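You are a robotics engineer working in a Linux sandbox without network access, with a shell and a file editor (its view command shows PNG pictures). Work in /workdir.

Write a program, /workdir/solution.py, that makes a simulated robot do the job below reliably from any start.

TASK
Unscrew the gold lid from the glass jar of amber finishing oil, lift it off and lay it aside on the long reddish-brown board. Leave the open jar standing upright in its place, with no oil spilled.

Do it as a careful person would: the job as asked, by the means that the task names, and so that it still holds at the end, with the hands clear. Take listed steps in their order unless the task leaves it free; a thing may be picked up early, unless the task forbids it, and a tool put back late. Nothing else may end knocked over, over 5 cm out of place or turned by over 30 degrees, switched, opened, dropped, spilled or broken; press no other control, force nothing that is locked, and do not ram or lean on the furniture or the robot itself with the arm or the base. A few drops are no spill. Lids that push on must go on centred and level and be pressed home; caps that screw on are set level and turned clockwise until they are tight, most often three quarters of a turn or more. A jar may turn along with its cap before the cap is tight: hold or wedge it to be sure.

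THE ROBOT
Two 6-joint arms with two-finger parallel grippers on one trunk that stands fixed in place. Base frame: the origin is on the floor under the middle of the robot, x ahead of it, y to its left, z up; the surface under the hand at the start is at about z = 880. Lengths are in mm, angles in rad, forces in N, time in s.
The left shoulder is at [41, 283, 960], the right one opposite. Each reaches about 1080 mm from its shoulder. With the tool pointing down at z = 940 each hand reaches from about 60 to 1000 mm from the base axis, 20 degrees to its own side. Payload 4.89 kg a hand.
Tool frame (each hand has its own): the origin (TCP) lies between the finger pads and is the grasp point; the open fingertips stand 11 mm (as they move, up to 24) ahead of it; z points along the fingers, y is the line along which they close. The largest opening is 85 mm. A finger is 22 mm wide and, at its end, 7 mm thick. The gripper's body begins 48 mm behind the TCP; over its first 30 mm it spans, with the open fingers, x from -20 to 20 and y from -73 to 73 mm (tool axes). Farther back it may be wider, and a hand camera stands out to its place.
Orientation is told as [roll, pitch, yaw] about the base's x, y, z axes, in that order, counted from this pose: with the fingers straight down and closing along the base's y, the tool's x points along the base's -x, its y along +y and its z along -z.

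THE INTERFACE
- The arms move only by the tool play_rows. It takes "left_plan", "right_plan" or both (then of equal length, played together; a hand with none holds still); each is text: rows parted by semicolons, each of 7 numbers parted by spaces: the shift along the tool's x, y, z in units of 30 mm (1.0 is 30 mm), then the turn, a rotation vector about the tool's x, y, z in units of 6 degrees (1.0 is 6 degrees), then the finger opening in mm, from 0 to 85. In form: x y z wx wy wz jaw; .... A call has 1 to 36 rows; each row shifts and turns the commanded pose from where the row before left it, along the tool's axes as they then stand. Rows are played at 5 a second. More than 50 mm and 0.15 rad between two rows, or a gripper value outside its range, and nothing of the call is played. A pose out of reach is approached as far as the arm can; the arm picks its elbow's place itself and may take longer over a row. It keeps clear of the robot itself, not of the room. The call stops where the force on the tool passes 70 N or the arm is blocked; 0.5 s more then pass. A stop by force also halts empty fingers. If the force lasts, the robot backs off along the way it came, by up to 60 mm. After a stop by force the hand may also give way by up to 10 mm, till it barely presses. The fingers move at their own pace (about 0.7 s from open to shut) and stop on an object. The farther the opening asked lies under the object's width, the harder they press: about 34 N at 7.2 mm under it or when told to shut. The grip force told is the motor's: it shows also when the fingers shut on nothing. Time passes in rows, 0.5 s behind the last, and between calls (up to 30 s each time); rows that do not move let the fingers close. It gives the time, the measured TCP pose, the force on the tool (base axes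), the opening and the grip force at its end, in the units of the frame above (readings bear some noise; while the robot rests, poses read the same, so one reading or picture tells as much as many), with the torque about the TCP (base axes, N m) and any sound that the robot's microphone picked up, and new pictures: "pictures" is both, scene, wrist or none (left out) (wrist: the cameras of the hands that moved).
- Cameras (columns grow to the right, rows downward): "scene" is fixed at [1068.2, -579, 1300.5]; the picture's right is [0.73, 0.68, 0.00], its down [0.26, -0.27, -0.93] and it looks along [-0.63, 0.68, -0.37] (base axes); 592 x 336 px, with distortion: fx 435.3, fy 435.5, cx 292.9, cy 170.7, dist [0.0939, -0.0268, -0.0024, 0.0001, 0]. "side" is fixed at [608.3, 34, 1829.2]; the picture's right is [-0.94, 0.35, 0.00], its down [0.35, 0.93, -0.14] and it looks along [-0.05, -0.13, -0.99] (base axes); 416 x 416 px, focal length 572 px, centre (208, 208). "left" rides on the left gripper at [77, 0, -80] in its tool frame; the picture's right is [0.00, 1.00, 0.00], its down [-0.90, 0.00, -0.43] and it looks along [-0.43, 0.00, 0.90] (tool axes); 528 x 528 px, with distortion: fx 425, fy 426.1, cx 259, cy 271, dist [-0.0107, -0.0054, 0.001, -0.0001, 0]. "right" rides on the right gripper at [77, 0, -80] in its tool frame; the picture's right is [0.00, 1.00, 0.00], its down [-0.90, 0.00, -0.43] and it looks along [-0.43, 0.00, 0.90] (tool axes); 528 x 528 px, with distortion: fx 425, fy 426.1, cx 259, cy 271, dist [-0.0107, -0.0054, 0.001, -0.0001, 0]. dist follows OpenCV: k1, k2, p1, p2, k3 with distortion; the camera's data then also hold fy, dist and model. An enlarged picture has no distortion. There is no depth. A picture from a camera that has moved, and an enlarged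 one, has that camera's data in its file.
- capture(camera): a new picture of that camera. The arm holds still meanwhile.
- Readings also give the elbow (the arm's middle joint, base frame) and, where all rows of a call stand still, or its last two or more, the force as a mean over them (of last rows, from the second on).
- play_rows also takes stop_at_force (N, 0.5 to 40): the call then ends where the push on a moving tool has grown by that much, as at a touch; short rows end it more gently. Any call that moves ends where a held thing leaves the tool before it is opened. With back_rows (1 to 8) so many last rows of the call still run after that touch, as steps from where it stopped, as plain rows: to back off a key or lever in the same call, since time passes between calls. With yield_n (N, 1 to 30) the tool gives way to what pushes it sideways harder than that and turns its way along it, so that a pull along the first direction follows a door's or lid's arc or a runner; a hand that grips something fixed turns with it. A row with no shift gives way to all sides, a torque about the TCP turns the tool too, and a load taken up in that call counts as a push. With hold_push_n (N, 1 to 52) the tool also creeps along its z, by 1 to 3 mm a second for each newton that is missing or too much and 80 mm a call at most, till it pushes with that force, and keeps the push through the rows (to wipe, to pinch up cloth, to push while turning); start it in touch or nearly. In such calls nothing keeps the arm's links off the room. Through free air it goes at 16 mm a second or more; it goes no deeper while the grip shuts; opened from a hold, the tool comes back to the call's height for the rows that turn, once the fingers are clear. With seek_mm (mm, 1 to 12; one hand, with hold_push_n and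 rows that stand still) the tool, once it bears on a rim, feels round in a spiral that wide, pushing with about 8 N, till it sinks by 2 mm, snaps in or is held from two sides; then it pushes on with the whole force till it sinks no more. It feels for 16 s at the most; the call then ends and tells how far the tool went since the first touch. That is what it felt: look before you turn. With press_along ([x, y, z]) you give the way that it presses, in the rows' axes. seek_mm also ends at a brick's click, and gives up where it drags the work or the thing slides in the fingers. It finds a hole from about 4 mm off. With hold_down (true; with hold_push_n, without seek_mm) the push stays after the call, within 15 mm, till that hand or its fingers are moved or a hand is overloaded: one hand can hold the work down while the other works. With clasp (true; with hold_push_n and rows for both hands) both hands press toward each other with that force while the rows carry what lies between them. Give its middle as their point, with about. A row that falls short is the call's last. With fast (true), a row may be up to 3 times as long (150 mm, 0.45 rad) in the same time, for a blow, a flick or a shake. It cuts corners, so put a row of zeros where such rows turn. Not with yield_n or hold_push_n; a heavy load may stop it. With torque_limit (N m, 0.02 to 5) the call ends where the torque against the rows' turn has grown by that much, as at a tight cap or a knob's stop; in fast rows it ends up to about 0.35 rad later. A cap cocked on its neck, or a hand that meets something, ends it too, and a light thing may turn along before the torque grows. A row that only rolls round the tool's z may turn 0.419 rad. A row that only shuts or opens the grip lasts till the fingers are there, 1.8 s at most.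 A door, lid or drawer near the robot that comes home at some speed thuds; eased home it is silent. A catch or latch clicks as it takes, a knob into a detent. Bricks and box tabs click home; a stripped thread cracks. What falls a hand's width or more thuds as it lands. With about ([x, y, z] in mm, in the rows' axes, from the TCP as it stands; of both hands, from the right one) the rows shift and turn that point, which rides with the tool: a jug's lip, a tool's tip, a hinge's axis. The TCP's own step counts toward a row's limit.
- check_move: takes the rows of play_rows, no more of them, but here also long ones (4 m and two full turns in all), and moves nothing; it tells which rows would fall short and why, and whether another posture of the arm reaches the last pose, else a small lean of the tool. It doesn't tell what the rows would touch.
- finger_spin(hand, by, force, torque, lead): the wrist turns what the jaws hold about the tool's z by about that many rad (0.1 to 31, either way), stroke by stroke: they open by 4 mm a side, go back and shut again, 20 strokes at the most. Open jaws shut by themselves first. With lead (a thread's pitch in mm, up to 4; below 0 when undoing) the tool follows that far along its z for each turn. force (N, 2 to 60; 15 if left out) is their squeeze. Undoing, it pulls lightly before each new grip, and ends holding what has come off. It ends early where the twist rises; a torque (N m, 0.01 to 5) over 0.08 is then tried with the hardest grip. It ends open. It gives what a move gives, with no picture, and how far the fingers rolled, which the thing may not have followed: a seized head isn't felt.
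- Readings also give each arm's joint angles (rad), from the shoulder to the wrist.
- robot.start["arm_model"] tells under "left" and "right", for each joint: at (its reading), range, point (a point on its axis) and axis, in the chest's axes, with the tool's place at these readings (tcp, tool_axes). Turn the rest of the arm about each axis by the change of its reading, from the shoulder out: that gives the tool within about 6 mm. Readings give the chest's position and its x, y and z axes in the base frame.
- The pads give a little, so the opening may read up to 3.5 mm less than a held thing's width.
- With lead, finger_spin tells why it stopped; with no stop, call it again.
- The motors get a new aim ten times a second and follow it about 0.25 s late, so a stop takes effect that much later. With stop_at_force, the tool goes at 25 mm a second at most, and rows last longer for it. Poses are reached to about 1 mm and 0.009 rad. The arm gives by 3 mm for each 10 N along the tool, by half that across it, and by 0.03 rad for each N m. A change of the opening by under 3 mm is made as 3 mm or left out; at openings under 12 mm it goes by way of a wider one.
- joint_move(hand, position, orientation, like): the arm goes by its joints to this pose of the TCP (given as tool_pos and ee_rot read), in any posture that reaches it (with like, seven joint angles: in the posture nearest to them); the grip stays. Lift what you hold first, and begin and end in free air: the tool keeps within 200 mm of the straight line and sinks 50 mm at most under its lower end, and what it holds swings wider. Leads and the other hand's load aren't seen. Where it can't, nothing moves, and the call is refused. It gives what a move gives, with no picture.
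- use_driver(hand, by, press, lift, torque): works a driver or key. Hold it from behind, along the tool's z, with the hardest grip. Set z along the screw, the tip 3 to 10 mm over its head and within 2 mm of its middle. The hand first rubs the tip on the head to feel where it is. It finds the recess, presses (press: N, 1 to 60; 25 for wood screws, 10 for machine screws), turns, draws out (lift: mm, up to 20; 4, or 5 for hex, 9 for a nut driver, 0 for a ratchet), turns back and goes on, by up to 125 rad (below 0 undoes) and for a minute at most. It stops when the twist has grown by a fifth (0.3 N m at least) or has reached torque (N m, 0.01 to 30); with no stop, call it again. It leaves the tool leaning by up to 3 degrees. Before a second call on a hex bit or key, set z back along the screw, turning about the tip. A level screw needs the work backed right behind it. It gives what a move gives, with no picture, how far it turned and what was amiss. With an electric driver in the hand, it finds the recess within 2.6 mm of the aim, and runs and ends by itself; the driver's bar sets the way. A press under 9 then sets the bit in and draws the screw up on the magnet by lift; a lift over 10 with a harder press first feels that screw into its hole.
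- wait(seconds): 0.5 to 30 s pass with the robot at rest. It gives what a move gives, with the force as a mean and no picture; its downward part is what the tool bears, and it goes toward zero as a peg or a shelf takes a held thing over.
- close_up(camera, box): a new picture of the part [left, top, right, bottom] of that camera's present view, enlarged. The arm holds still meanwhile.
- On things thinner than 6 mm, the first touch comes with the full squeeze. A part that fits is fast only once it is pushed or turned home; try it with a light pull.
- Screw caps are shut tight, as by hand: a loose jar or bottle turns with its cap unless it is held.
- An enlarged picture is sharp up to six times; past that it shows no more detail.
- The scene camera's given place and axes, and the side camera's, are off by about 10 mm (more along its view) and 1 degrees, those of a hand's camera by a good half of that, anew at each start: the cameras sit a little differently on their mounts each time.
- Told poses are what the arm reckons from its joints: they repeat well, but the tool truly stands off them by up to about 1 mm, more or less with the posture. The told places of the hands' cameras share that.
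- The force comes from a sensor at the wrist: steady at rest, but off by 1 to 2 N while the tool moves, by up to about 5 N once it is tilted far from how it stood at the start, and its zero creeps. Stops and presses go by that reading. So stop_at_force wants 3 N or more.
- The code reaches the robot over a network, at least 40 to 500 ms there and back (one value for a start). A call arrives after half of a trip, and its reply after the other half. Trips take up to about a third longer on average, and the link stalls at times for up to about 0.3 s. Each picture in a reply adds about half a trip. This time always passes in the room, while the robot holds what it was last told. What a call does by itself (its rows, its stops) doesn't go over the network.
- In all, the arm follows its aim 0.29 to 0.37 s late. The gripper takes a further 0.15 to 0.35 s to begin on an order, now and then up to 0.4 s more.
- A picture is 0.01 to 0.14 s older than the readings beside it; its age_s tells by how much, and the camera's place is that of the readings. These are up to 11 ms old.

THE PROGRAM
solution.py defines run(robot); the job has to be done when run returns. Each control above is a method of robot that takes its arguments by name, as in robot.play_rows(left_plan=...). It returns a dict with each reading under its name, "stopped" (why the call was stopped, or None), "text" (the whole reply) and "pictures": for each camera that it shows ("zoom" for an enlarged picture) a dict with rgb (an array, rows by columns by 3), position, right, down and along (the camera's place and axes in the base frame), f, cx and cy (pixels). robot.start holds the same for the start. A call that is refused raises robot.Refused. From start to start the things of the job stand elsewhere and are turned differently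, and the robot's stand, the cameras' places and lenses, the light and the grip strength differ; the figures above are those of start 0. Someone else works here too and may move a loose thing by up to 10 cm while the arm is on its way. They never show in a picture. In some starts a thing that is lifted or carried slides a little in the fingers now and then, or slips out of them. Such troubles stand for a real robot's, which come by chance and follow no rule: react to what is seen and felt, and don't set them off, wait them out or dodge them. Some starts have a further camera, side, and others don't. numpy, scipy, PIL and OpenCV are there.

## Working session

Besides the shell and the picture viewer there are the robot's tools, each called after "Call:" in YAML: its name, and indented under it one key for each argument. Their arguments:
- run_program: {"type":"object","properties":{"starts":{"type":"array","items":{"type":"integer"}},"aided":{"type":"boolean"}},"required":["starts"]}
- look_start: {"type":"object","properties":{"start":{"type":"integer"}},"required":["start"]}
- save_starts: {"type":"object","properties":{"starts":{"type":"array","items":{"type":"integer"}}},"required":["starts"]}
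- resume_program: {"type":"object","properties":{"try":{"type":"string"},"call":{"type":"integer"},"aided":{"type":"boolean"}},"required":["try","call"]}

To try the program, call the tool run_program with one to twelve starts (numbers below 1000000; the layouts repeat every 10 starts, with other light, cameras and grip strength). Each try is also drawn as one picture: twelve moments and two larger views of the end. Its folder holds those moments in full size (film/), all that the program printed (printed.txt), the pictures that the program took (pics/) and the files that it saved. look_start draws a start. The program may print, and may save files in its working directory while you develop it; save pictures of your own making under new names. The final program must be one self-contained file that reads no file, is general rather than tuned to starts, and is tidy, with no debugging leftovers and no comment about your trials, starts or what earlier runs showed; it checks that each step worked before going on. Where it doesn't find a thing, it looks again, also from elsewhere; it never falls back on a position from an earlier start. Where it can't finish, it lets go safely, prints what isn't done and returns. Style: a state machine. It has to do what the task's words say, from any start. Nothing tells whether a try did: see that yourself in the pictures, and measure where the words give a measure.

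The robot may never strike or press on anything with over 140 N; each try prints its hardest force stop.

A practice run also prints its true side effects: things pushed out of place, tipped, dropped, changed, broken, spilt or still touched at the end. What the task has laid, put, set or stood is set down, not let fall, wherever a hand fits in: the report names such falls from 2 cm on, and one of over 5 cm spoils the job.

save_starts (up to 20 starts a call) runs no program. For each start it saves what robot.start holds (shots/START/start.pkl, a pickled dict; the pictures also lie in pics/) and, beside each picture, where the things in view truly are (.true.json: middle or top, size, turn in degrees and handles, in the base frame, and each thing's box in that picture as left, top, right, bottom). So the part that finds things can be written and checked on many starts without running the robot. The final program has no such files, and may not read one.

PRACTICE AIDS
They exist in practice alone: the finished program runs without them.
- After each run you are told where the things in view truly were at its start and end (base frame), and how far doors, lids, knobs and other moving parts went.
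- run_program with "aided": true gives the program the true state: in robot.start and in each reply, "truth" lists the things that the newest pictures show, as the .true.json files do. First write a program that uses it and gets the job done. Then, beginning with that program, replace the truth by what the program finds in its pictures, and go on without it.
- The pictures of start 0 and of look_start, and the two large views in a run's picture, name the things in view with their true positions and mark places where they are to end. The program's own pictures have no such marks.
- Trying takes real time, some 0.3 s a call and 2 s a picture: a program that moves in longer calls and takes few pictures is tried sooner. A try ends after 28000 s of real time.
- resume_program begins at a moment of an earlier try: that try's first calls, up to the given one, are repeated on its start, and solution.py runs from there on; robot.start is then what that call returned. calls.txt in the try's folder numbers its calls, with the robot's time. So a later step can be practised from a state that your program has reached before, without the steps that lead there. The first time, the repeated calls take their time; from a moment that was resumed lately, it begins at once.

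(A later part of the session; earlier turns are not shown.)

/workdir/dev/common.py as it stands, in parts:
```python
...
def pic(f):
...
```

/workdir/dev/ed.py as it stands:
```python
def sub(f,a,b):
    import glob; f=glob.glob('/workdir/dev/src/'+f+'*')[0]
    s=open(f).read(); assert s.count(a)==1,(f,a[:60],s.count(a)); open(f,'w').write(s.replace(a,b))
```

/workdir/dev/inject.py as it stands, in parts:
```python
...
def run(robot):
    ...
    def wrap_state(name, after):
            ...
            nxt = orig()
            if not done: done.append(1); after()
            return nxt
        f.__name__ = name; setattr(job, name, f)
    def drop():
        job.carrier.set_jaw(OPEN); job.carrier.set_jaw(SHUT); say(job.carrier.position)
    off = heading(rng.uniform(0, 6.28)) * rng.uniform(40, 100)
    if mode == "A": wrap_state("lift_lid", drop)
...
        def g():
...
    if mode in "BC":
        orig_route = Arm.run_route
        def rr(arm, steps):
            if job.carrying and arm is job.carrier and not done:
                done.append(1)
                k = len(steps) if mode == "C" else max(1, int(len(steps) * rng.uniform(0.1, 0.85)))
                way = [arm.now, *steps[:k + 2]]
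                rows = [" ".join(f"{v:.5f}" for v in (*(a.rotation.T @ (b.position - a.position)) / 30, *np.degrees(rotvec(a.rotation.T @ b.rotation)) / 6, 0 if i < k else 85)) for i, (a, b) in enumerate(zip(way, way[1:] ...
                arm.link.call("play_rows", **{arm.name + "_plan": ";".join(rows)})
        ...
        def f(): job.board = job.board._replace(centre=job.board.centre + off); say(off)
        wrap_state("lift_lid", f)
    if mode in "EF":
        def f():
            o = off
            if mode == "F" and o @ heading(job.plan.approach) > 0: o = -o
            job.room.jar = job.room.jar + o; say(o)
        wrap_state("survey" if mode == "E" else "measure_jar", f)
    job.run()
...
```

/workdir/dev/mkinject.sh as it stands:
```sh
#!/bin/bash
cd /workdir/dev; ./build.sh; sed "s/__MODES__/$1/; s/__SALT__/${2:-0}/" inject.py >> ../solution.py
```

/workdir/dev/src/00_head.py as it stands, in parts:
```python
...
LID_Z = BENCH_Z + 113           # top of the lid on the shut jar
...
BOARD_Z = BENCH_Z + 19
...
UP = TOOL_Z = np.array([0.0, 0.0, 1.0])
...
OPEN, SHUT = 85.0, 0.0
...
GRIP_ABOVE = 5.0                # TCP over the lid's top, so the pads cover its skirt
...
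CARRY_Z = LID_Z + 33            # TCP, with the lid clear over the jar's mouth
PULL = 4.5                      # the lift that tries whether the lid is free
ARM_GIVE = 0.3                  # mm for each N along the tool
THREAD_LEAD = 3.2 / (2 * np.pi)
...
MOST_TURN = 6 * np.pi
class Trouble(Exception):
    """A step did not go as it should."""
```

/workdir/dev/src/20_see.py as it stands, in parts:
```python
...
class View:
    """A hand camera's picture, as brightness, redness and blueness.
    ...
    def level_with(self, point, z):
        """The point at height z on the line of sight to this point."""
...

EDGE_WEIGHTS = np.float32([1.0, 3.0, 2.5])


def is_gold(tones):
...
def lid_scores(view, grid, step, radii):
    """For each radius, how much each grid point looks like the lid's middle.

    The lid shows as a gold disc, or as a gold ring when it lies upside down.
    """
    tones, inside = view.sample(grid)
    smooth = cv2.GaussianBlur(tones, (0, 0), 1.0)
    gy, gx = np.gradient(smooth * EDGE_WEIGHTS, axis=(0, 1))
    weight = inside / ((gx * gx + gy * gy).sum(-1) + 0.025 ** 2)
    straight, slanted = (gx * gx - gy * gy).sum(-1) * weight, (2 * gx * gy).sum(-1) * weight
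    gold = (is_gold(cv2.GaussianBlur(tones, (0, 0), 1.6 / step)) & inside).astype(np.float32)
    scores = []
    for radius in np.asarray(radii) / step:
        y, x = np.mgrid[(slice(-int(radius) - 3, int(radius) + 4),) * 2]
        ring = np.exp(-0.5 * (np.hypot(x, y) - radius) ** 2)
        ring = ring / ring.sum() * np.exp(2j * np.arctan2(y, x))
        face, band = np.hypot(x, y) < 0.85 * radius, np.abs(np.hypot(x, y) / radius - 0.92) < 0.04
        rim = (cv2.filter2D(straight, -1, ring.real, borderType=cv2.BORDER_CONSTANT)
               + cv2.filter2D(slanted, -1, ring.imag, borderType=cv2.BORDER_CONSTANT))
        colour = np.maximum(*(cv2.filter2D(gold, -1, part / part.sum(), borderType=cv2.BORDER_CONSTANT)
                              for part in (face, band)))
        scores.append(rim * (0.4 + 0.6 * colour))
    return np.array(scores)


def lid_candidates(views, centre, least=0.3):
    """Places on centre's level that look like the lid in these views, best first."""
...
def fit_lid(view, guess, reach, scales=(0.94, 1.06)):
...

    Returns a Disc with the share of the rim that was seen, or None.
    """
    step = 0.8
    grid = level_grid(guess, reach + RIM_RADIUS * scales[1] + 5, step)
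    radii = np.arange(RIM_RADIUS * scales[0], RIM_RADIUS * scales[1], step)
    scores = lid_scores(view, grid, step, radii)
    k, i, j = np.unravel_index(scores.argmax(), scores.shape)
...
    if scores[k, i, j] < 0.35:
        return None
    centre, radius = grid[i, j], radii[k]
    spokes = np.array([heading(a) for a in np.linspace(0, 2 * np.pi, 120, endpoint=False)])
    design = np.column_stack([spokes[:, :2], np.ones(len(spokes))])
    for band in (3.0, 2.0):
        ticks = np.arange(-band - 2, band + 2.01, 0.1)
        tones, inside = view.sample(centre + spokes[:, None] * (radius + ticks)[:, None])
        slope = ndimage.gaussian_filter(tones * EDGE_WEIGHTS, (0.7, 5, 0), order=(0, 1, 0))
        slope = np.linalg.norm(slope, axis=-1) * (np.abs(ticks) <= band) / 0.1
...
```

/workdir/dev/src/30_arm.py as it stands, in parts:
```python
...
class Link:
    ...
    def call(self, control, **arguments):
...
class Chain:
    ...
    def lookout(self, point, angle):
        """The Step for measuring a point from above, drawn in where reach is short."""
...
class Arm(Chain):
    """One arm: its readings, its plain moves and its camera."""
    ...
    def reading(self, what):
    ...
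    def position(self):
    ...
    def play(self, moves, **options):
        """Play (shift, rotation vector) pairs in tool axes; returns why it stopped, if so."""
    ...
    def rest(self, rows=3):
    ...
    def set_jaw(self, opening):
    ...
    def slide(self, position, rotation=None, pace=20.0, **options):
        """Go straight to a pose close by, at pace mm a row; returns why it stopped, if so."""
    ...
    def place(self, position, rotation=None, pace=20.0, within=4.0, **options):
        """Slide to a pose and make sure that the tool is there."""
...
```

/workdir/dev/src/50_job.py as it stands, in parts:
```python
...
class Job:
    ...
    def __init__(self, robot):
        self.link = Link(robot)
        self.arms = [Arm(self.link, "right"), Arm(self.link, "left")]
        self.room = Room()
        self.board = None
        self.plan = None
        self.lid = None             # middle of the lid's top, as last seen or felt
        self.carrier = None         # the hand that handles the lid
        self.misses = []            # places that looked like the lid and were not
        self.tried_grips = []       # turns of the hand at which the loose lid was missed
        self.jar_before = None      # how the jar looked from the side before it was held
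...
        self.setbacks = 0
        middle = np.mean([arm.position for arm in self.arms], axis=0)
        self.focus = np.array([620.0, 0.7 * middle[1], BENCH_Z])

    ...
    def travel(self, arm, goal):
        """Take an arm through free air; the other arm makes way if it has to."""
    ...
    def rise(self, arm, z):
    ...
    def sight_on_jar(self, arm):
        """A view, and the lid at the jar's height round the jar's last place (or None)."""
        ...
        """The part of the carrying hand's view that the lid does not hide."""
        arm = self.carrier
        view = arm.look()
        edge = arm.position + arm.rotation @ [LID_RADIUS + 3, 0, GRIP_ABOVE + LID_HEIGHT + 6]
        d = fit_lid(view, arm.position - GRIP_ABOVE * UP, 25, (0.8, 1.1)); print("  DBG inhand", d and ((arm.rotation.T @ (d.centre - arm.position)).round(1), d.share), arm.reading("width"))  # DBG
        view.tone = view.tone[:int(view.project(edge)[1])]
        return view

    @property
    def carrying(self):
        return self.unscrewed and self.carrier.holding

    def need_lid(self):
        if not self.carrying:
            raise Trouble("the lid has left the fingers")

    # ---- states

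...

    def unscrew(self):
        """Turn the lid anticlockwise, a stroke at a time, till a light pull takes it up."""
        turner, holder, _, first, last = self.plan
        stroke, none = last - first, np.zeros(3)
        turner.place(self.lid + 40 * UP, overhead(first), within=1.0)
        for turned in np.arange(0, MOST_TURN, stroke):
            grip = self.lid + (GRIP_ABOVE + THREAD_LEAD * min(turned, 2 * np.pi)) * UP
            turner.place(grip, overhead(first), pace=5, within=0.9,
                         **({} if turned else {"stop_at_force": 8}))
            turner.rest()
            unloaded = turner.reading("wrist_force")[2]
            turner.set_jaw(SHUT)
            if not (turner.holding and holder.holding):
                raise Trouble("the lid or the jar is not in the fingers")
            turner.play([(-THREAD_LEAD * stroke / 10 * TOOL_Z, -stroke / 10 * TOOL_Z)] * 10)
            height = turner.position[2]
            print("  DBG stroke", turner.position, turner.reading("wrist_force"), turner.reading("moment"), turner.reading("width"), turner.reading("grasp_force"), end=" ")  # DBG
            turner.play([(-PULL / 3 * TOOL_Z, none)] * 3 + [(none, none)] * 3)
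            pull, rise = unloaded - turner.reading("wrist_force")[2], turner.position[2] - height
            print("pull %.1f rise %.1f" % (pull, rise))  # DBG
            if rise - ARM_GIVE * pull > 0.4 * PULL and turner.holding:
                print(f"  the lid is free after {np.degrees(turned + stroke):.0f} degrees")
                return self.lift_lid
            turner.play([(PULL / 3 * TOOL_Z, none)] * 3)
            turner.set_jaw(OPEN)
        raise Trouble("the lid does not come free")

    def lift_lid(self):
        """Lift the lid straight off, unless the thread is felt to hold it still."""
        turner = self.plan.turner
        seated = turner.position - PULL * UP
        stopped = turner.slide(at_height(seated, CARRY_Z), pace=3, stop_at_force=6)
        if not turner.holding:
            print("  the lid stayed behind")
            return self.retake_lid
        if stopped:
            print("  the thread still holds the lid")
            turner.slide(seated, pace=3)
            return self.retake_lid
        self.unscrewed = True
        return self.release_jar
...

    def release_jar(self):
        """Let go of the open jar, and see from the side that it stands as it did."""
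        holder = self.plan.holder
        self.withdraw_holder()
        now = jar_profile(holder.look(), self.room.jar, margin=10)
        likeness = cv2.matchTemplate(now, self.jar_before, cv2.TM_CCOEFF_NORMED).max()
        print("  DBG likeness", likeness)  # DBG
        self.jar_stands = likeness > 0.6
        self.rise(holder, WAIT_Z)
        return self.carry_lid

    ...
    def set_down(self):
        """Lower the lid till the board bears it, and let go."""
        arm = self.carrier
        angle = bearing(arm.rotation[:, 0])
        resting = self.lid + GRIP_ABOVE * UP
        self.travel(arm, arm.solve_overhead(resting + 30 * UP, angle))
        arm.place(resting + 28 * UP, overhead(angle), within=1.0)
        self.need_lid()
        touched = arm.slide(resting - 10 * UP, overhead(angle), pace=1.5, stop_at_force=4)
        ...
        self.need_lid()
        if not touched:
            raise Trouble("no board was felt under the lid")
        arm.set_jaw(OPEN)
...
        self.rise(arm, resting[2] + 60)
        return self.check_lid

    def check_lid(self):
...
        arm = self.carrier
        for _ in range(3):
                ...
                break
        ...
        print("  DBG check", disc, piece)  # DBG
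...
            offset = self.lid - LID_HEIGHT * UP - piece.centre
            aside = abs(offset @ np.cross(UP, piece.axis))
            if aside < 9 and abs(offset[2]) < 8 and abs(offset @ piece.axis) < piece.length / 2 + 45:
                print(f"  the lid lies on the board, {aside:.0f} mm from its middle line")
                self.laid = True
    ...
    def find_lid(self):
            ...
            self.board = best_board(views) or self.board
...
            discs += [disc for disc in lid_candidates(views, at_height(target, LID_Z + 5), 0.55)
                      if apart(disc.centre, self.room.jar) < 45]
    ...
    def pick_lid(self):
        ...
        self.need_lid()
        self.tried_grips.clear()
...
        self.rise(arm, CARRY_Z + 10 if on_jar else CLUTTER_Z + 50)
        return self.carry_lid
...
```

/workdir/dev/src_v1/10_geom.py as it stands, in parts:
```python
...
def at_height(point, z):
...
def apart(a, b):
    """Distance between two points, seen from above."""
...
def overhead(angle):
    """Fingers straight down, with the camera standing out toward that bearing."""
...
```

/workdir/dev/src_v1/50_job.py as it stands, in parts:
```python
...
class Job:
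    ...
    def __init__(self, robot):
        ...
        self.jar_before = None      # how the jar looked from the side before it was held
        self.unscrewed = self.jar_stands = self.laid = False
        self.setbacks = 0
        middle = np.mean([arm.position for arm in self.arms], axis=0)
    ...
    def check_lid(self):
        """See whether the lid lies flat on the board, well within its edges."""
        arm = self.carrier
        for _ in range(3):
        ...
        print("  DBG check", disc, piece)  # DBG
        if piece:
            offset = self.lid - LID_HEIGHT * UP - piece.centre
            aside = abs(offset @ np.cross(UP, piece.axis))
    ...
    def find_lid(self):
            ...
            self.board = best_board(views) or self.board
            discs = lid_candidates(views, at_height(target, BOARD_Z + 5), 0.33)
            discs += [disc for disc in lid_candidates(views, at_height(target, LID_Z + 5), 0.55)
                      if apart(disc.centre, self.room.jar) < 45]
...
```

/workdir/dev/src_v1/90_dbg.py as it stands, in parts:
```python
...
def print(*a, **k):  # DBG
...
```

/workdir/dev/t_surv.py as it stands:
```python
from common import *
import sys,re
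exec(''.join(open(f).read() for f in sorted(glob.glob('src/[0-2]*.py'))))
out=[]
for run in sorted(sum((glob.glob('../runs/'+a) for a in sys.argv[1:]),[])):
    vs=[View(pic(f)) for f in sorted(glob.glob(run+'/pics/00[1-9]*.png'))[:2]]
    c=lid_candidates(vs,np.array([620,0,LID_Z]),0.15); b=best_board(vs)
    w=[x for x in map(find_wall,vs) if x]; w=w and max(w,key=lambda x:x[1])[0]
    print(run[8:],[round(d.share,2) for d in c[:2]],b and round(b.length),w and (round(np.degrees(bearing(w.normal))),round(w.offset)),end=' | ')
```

```bash
cd /workdir/dev; python3 - <<'EOF'
from ed import sub
sub('20','''    if scores[k, i, j] < 0.35:
''','''    print("  DBG fit %.2f" % scores[k, i, j], end="")  # DBG
    if scores[k, i, j] < 0.35:
''')
sub('50','''            discs = lid_candidates(views, at_height(target, BOARD_Z + 5), 0.33)
''','''            discs = [disc for disc in lid_candidates(views, at_height(target, BOARD_Z + 5), 0.36)
                     if apart(disc.centre, self.room.jar) > 45]
''')
sub('50','''            if aside < 9 and abs(offset[2]) < 8 and abs(offset @ piece.axis) < piece.length / 2 + 45:
''','''            if aside < 9 and abs(offset[2]) < 8 and abs(offset @ piece.axis) < piece.length / 2 + 45:
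''')
sub('50','''        if piece:
            offset = self.lid''','''        if piece and not self.fallen:
            offset = self.lid''')
sub('50','''        """See whether the lid lies flat on the board, well within its edges."""
''','''        """See whether the lid lies flat on the board; one that fell is laid anew in any case."""
''')
sub('50','''        self.unscrewed = self.jar_stands = self.laid = False
''','''        self.unscrewed = self.jar_stands = self.was_set_down = self.laid = False
''')
sub('50','if piece and not self.fallen:','if piece and self.was_set_down:')
sub('50','''        arm.set_jaw(OPEN)
        self.rise(arm, resting[2] + 60)
''','''        arm.set_jaw(OPEN)
        self.was_set_down = True
        self.rise(arm, resting[2] + 60)
''')
sub('50','''        self.tried_grips.clear()
''','''        self.tried_grips.clear()
        self.was_set_down = False
''')
s=open('inject.py').read()
s=s.replace('''    if mode in "BC":''','''    if mode == "G":
        def g():
            a = job.carrier; a.place(a.position + off / 100 * 45, pace=10); drop()
        wrap_state("release_jar", g)
    if mode == "H":
        orig_slide = Arm.slide
        def sl(arm, position, *a, **k):
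            if k.get("stop_at_force") == 6 and not done:
                done.append(1); orig_slide(arm, position - rng.uniform(0, 15) * UP, *a, **k); drop(); return "left the tool"
            return orig_slide(arm, position, *a, **k)
        Arm.slide = sl
    if mode in "BC":''')
s=s.replace('''    job.run()
''','''    job.run()
    if job.laid:
        a = job.carrier
        job.travel(a, a.lookout(job.room.jar, job.plan.first)); print("OPENJAR", job.sight_on_jar(a)[1])
''')
open('inject.py','w').write(s)
s=open('t_surv.py').read().replace("[View(pic(run+'/pics/'+f)) for f in ('003_right.png','004_left.png')]","[View(pic(f)) for f in sorted(glob.glob(run+'/pics/00[1-9]*.png'))[:2]]")
open('t_surv.py','w').write(s)
EOF
./mkinject.sh AGGH 1; python3 t_surv.py '00[67]*'
```

```text
1243 ../solution.py
006_start10 [0.86, 0.26] 351 (45, 691) | 006_start11 [0.87, 0.3] 354 (45, 731) | 006_start12 [0.91, 0.29] 358 (46, 680) | 006_start13 [0.84, 0.25] 358 (45, 696) | 006_start14 [0.87, 0.32] 360 (46, 729) | 006_start15 [0.83, 0.28] 352 (46, 785) | 006_start16 [0.84, 0.31] 359 (44, 735) | 006_start17 [0.83, 0.3] 363 (46, 754) | 006_start18 [0.88, 0.3] 355 (45, 730) | 006_start19 [0.86, 0.26] 354 (45, 679) | 007_start20 [0.91, 0.25] 359 (44, 686) | 007_start21 [0.92, 0.28] 361 (45, 736) | 007_start22 [0.91, 0.32] 361 (46, 732) | 007_start23 [0.84, 0.26] 345 (45, 688) | 007_start24 [0.81, 0.28] 362 (46, 744) | 007_start25 [0.88, 0.25] 357 (44, 790) | 007_start26 [0.84, 0.3] 362 (46, 744) | 007_start27 [0.82, 0.32] 363 (44, 752) | 007_start28 [0.9, 0.28] 359 (46, 738) | 007_start29 [0.87, 0.25] 367 (44, 688) | 007_start30 [0.89, 0.26] 360 (45, 681) | 007_start31 [0.87, 0.31] 352 (44, 736) | 
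```

Call:
run_program:
  starts: [10,11,12,13,15,17]
  aided: true

```text
start 10: the program ran to its end; ended at 173 s after 92 calls; force stops 0; side effects: none; picture: runs/010_start10/film.png
truly, at the start (base frame, mm): finishing oil jar middle [703.0, 0.0, 935.0], turned 61.0 degrees; cherry board middle [704.0, -173.0, 889.0], turned 45.0 degrees; waxing block middle [580.0, 170.0, 892.0], turned 45.0 degrees; oil jar lid middle [703.0, 0.0, 986.0], turned 61.0 degrees; oil dish middle [449.0, 11.0, 895.0], turned 45.0 degrees
truly, at the end (base frame, mm): 
truly, parts that move: top finishing chest drawer slides from 0 (shut) to 373 (open) mm: 0 at the start, 0 to 0 on the way, 0 at the end; second finishing chest drawer slides from 0 (shut) to 373 (open) mm: 0 at the start, 0 to 0 on the way, 0 at the end
setback INJECT G [ 729.4  -13.8 1025.7]
  setback: the lid has left the fingers
  setback: the right hand has no clear way
Done: the lid lies on the board and the open jar stands in its place.

start 11: the program ran to its end; ended at 141 s after 83 calls; force stops 0; side effects: none; picture: runs/010_start11/film.png
truly, at the start (base frame, mm): finishing oil jar middle [576.0, -79.0, 935.0], turned -137.0 degrees; cherry board middle [704.0, -103.0, 889.0], turned 45.0 degrees; waxing block middle [580.0, 240.0, 892.0], turned 45.0 degrees; oil dish middle [449.0, 81.0, 895.0], turned 45.0 degrees; oil jar lid middle [576.0, -79.0, 986.0], turned -137.0 degrees; oiling block middle [764.0, -339.0, 893.0], turned 135.0 degrees; rough-faced maple board middle [781.0, -180.0, 891.0], turned 45.0 degrees
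truly, at the end (base frame, mm): finishing oil jar middle [576.0, -79.0, 935.0], turned -137.0 degrees; cherry board middle [704.0, -103.0, 889.0], turned 45.0 degrees; oil jar lid middle [757.0, -49.0, 906.0], turned 147.0 degrees; oil dish middle [449.0, 81.0, 895.0], turned 45.0 degrees; rough-faced maple board middle [781.0, -180.0, 891.0], turned 45.0 degrees; waxing block middle [580.0, 240.0, 892.0], turned 45.0 degrees; oiling block middle [764.0, -339.0, 893.0], turned 135.0 degrees; top finishing chest drawer middle [697.0, -180.0, 748.0], slid to 0.0 (shut 0.0, open 373.0)
truly, parts that move: top finishing chest drawer slides from 0 (shut) to 373 (open) mm: 0 at the start, 0 to 0 on the way, 0 at the end
setback INJECT A [ 574.3  -77.8 1026.8]
  setback: the lid has left the fingers
Done: the lid lies on the board and the open jar stands in its place.

start 12: the program ran to its end; ended at 173 s after 86 calls; force stops 0; side effects: none; picture: runs/010_start12/film.png
truly, at the start (base frame, mm): finishing oil jar middle [525.0, -42.0, 935.0], turned -167.0 degrees; cherry board middle [653.0, -79.0, 889.0], turned 43.0 degrees; waxing block middle [580.0, 240.0, 892.0], turned 45.0 degrees; oil jar lid middle [525.0, -42.0, 986.0], turned -167.0 degrees; oil dish middle [449.0, 81.0, 895.0], turned 45.0 degrees; oiling block middle [764.0, -339.0, 893.0], turned 135.0 degrees; rough-faced maple board middle [781.0, -180.0, 891.0], turned 45.0 degrees
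truly, at the end (base frame, mm): finishing oil jar middle [526.0, -41.0, 935.0], turned -166.0 degrees; cherry board middle [653.0, -79.0, 889.0], turned 43.0 degrees; oil jar lid middle [692.0, -42.0, 906.0], turned 112.0 degrees; oil dish middle [449.0, 81.0, 895.0], turned 45.0 degrees; waxing block middle [580.0, 240.0, 892.0], turned 45.0 degrees; rough-faced maple board middle [781.0, -180.0, 891.0], turned 45.0 degrees; top finishing chest drawer middle [697.0, -180.0, 748.0], slid to 0.0 (shut 0.0, open 373.0); oiling block middle [764.0, -339.0, 893.0], turned 135.0 degrees
truly, parts that move: top finishing chest drawer slides from 0 (shut) to 373 (open) mm: 0 at the start, 0 to 0 on the way, 0 at the end
setback INJECT G [ 508.3  -32.9 1026.2]
  setback: the lid has left the fingers
Done: the lid lies on the board and the open jar stands in its place.

start 13: the program ran to its end; ended at 148 s after 83 calls; force stops 0; side effects: none; picture: runs/010_start13/film.png
truly, at the start (base frame, mm): finishing oil jar middle [635.0, 49.0, 935.0], turned 108.0 degrees; cherry board middle [632.0, -235.0, 889.0], turned -129.0 degrees; waxing block middle [580.0, 170.0, 892.0], turned 45.0 degrees; oil jar lid middle [635.0, 49.0, 986.0], turned 108.0 degrees; oil dish middle [449.0, 11.0, 895.0], turned 45.0 degrees; rough-faced maple board middle [781.0, -251.0, 891.0], turned 45.0 degrees; oiling block middle [764.0, -410.0, 893.0], turned 135.0 degrees
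truly, at the end (base frame, mm): finishing oil jar middle [636.0, 50.0, 935.0], turned 108.0 degrees; cherry board middle [632.0, -235.0, 889.0], turned -129.0 degrees; waxing block middle [580.0, 170.0, 892.0], turned 45.0 degrees; oil dish middle [449.0, 11.0, 895.0], turned 45.0 degrees; oil jar lid middle [634.0, -232.0, 906.0], turned -113.0 degrees; rough-faced maple board middle [781.0, -251.0, 891.0], turned 45.0 degrees
truly, parts that move: top finishing chest drawer slides from 0 (shut) to 373 (open) mm: 0 at the start, 0 to 0 on the way, 0 at the end
setback INJECT H [ 636.6   51.3 1019.8]
Done: the lid lies on the board and the open jar stands in its place.

start 15: the program ran to its end; ended at 162 s after 93 calls; force stops 0; side effects: none; picture: runs/010_start15/film.png
truly, at the start (base frame, mm): finishing oil jar middle [710.0, 225.0, 935.0], turned 80.0 degrees; cherry board middle [739.0, -67.0, 889.0], turned 45.0 degrees; waxing block middle [615.0, 276.0, 892.0], turned 45.0 degrees; oil jar lid middle [710.0, 225.0, 986.0], turned 80.0 degrees; oil dish middle [484.0, 117.0, 895.0], turned 45.0 degrees; rough-faced maple board middle [817.0, -145.0, 891.0], turned 45.0 degrees
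truly, at the end (base frame, mm): finishing oil jar middle [705.0, 221.0, 935.0], turned 96.0 degrees; cherry board middle [739.0, -67.0, 889.0], turned 45.0 degrees; oil dish middle [484.0, 117.0, 895.0], turned 45.0 degrees; waxing block middle [615.0, 276.0, 892.0], turned 45.0 degrees; oil jar lid middle [733.0, -73.0, 906.0], turned 91.0 degrees; rough-faced maple board middle [817.0, -145.0, 891.0], turned 45.0 degrees
truly, parts that move: top finishing chest drawer slides from 0 (shut) to 373 (open) mm: 0 at the start, 0 to 0 on the way, 0 at the end
setback INJECT H [ 708.4  226.3 1013.4]
Done: the lid lies on the board and the open jar stands in its place.

start 17: the program ran to its end; ended at 143 s after 81 calls; force stops 0; side effects: none; picture: runs/010_start17/film.png
truly, at the start (base frame, mm): finishing oil jar middle [415.0, -37.0, 935.0], turned -51.0 degrees; cherry board middle [683.0, -78.0, 889.0], turned -154.0 degrees; waxing block middle [580.0, 240.0, 892.0], turned 45.0 degrees; oil jar lid middle [415.0, -37.0, 986.0], turned -51.0 degrees; oil dish middle [449.0, 81.0, 895.0], turned 45.0 degrees; oiling block middle [764.0, -339.0, 893.0], turned 135.0 degrees
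truly, at the end (base frame, mm): finishing oil jar middle [413.0, -37.0, 935.0], turned -35.0 degrees; cherry board middle [683.0, -78.0, 889.0], turned -154.0 degrees; oil dish middle [449.0, 81.0, 895.0], turned 45.0 degrees; oil jar lid middle [692.0, -74.0, 906.0], turned 99.0 degrees; waxing block middle [580.0, 240.0, 892.0], turned 45.0 degrees
truly, parts that move: top finishing chest drawer slides from 0 (shut) to 373 (open) mm: 0 at the start, 0 to 0 on the way, 0 at the end; second finishing chest drawer slides from 0 (shut) to 373 (open) mm: 0 at the start, 0 to 0 on the way, 0 at the end
setback INJECT H [ 418.3  -28.6 1030.6]
Done: the lid lies on the board and the open jar stands in its place.
```

```bash
cd /workdir; for s in 10 13 15 17; do echo == $s; sed -n '/INJECT/,$p' runs/010_start$s/log.txt | cut -c1-130 | grep -v "piece\|touch\|inhand\|^\[.*\(regroup\|carry\|set_down\|check\)\|lies on"; done; grep -h OPENJAR runs/010_start1[12]/log.txt; grep -ho "DBG fit [0-9.]*" runs/010*/log.txt | awk '{print $3}' | sort | tr '\n' ' '; for s in 10 15 17; do ls runs/010_start$s/pics/*.png | tail -n +15 | xargs -n1 basename | tr '\n' ' '; echo; done
```

```text
== 10
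setback INJECT G [ 729.4  -13.8 1025.7]
  setback: the lid has left the fingers
[ 111.0 s] find_lid
  lid near [804. -20. 904.]
  DBG fit 0.49  DBG fit 0.53  DBG check Disc(centre=array([826.02, -10.26, 884.25]), share=0.5833333333333334) None
[ 129.1 s] pick_lid
  DBG pick [826.02 -10.26 884.25] [826.02 -10.26 899.  ] -118.99148905099489
  setback: the right hand has no clear way
[ 147.3 s] seek_board
  DBG fit 0.76  DBG check Disc(centre=array([ 662.71, -212.78,  915.26]), share=1.0) Board(centre=array([ 754.7 , -122.03,  899.  
  DBG fit 0.28  DBG fit 0.28OPENJAR None
== 13
setback INJECT H [ 636.6   51.3 1019.8]
  the lid stayed behind
[  97.2 s] retake_lid
  DBG fit 0.88[ 103.0 s] unscrew
  DBG stroke [ 635.5   50.9 1001.2] [-0.4 -3.8  1. ] [ 0.11  0.   -0.19] 66.4 36.0 pull 0.7 rise 4.5
  the lid is free after 70 degrees
[ 116.0 s] lift_lid
[ 118.2 s] release_jar
  DBG likeness 0.99835545
  DBG fit 0.97  DBG check Disc(centre=array([ 634.4 , -231.15,  914.24]), share=1.0) Board(centre=array([ 657.32, -203.94,  899.  
  DBG fit 0.33  DBG fit 0.33OPENJAR None
== 15
setback INJECT H [ 708.4  226.3 1013.4]
  the thread still holds the lid
[  94.6 s] retake_lid
  DBG fit 0.86[ 102.1 s] unscrew
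  DBG stroke [ 707.3  225.6 1009. ] [-5.3  0.1  4. ] [-0.08  0.24 -0.67] 66.9 29.6 pull 4.2 rise 0.5
  DBG stroke [ 707.   226.9 1007.5] [-5.1  2.5  0. ] [-0.03  0.23 -0.07] 66.4 31.7 pull 0.8 rise 4.6
  the lid is free after 140 degrees
[ 131.7 s] lift_lid
[ 133.4 s] release_jar
  DBG likeness 0.8908208
  DBG fit 0.97  DBG check Disc(centre=array([732.92, -72.1 , 914.92]), share=1.0) Board(centre=array([ 662.84, -143.63,  899.  ]),
  DBG fit 0.35  DBG fit 0.35OPENJAR None
== 17
setback INJECT H [ 418.3  -28.6 1030.6]
  the lid stayed behind
[  89.9 s] retake_lid
  DBG fit 0.87[  97.5 s] unscrew
  DBG stroke [ 417.9  -38.5 1001. ] [ 4.9  5.7 -0.4] [ 0.11 -0.13 -1.58] 66.8 42.4 pull 1.7 rise 4.6
  the lid is free after 70 degrees
[ 111.0 s] lift_lid
[ 113.1 s] release_jar
  DBG likeness 0.8322965
  DBG fit 0.97  DBG check Disc(centre=array([692.07, -75.91, 914.19]), share=1.0) Board(centre=array([784.86, -29.92, 899.  ]), ax
  DBG fit 0.33  DBG fit 0.33OPENJAR None
  DBG fit 0.33  DBG fit 0.33OPENJAR None
  DBG fit 0.34  DBG fit 0.35OPENJAR None
0.28 0.28 0.31 0.33 0.33 0.33 0.33 0.33 0.33 0.34 0.35 0.35 0.35 0.35 0.49 0.53 0.66 0.75 0.76 0.81 0.83 0.84 0.84 0.84 0.84 0.85 0.85 0.85 0.85 0.85 0.85 0.86 0.86 0.86 0.86 0.86 0.86 0.86 0.86 0.86 0.86 0.87 0.87 0.87 0.87 0.87 0.87 0.87 0.87 0.87 0.87 0.87 0.87 0.87 0.88 0.88 0.88 0.88 0.88 0.88 0.88 0.88 0.88 0.88 0.88 0.89 0.89 0.89 0.89 0.89 0.89 0.89 0.90 0.90 0.91 0.96 0.97 0.97 0.97 0.97 028_right.png 069_left.png 080_right.png 081_left.png 084_right.png 086_right.png 087_right.png 099_right.png 101_right.png 111_right.png 114_right.png 115_right.png 
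027_left.png 075_left.png 099_right.png 103_left.png 112_left.png 115_left.png 116_left.png 
026_right.png 071_right.png 084_left.png 088_right.png 097_right.png 101_right.png 102_right.png 
```

View /workdir/runs/010_start10/film.png

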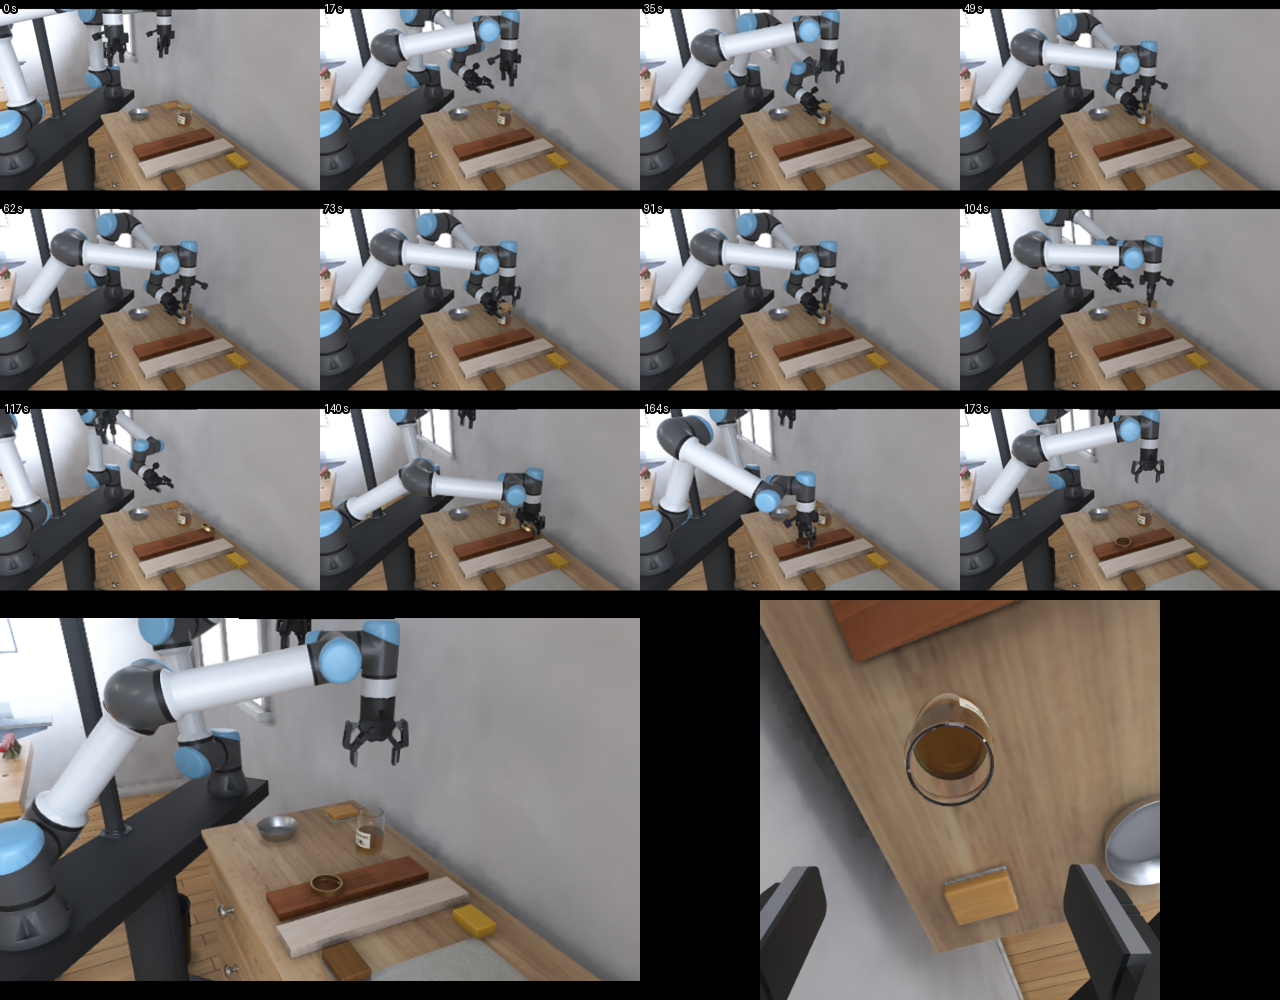

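```bash
cd /workdir/dev; python3 - <<'EOF'
from ed import sub
import re
sub('20','if scores[k, i, j] < 0.35:','if scores[k, i, j] < BARE_RING + 0.03:')
sub('20','scores.append(rim * (0.4 + 0.6 * colour))','scores.append(rim * (BARE_RING + (1 - BARE_RING) * colour))')
sub('20','''EDGE_WEIGHTS = np.float32([1.0, 3.0, 2.5])
''','''EDGE_WEIGHTS = np.float32([1.0, 3.0, 2.5])
BARE_RING = 0.4     # the most that a circle with no gold can score, such as the jar's mouth
''')
s=open('src/50_job.py').read()
a=s.index('    def unscrew(self):'); b=s.index('    def release_jar(self):')
s=s[:a]+'''    def unscrew(self):
        """Turn the lid anticlockwise, a stroke at a time, till a light pull takes it up."""
        turner, _, _, first, last = self.plan
        stroke = last - first
        # A lid that has been free once may sit cocked; forcing it would drag the jar round.
        gently = {"torque_limit": 0.4} if self.lifts else {}
        for turned in np.arange(0, MOST_TURN, stroke):
            self.grip_lid(self.lid + THREAD_LEAD * min(turned, 2 * np.pi) * UP)
            turner.play([(-THREAD_LEAD * stroke / 10 * TOOL_Z, -stroke / 10 * TOOL_Z)] * 10, **gently)
            print("  DBG stroke", turner.position, turner.reading("wrist_force"), turner.reading("moment"), turner.reading("width"), turner.reading("grasp_force"), end=" ")  # DBG
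            if self.lid_gives():
                print(f"  the lid is free after {np.degrees(turned + stroke):.0f} degrees")
                return self.lift_lid
            turner.set_jaw(OPEN)
        raise Trouble("the lid does not come free")

    def lift_lid(self):
        """Lift the lid straight off, unless the thread is felt to hold it still."""
        turner = self.plan.turner
        self.lifts += 1
        stopped = turner.slide(at_height(turner.position, CARRY_Z), pace=3, stop_at_force=6)
        if not turner.holding:
            print("  the lid has left the fingers")
            return self.retake_lid
        if stopped:
            print("  the thread still holds the lid")
            turner.slide(self.seated, pace=3)
            turner.set_jaw(OPEN)
            self.lid = self.seated - GRIP_ABOVE * UP
            return self.unscrew
        self.unscrewed = True
        return self.release_jar

    def retake_lid(self):
        """With the jar still held, see whether the lid is back on it, and take it again."""
        turner = self.plan.turner
        turner.set_jaw(OPEN)
        self.rise(turner, CARRY_Z + 10)
        self.travel(turner, turner.lookout(self.room.jar, self.plan.first))
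        view, seen = self.sight_on_jar(turner)
        if seen is None:
            self.unscrewed = True
            return self.release_jar
        self.grip_lid(view.level_with(seen, max(seen[2] - 2, LID_Z + 2)))
        return self.lift_lid

'''+s[b:]
open('src/50_job.py','w').write(s)
sub('50','''    @property
    def carrying(self):''','''    def grip_lid(self, lid):
        """Close the turning hand on the lid of the held jar, coming down on it by feel."""
        turner, holder = self.plan[:2]
        rotation, guard = overhead(self.plan.first), {}
        self.seated = lid + GRIP_ABOVE * UP
        if turner.position[2] > self.seated[2] + 10:
            turner.place(lid + 40 * UP, rotation, within=1.0)
            guard = {"stop_at_force": 8}
        turner.place(self.seated, rotation, pace=5, within=0.9, **guard)
        turner.rest()
        self.unloaded = turner.reading("wrist_force")[2]
        turner.set_jaw(SHUT)
        if not (turner.holding and holder.holding):
            raise Trouble("the lid or the jar is not in the fingers")

    def lid_gives(self):
        """Pull lightly on the lid; if the thread holds it, ease off again."""
        turner, still = self.plan.turner, np.zeros(3)
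        height = turner.position[2]
        turner.play([(-PULL / 3 * TOOL_Z, still)] * 3 + [(still, still)] * 3)
        pull, rise = self.unloaded - turner.reading("wrist_force")[2], turner.position[2] - height
        print("pull %.1f rise %.1f" % (pull, rise))  # DBG
        if rise - ARM_GIVE * pull > 0.4 * PULL:
            return True
        turner.play([(PULL / 3 * TOOL_Z, still)] * 3)
        return False

    @property
    def carrying(self):''')
sub('50','''        self.setbacks = 0
''','''        self.lifts = self.setbacks = 0
''')
sub('50','''        self.carrier = None         # the hand that handles the lid
''','''        self.carrier = None         # the hand that handles the lid
        self.seated = None          # where that hand last gripped the lid on the jar
        self.unloaded = 0.0         # and its upward force reading just before
''')
s=open('inject.py').read()
s=s.replace('''    job.run()
''','''    orig_play = Arm.play; first = []
    def pl(arm, moves, **k):
        if len(moves) == 10 and arm.jaw == SHUT and not first and moves[0][1][2] < -0.05:
            first.append(1); sh, tw = moves[0]; ms = []
            for i in range(12):
                orig_play(arm, [(sh / 4, tw / 4)]); ms.append(-arm.reading("moment")[2])
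            orig_play(arm, moves[3:])
            T = {t["name"]: t.get("yaw") for t in job.link.call("capture", camera="scene")["truth"]}
            T0 = {t["name"]: t.get("yaw") for t in robot.start["truth"]}
            print("TORQUE", np.array(ms), "grip", arm.reading("grasp_force"), job.plan.holder.reading("grasp_force"), [(T[n] - T0[n]) % 360 for n in ("oil jar lid", "finishing oil jar") if n in T and n in T0])
            return None
        return orig_play(arm, moves, **k)
    Arm.play = pl
    job.run()
''')
s=s[:s.index('    if job.laid:')]
open('inject.py','w').write(s)
EOF
./mkinject.sh DDEF 2
```

```text
1264 ../solution.py
```

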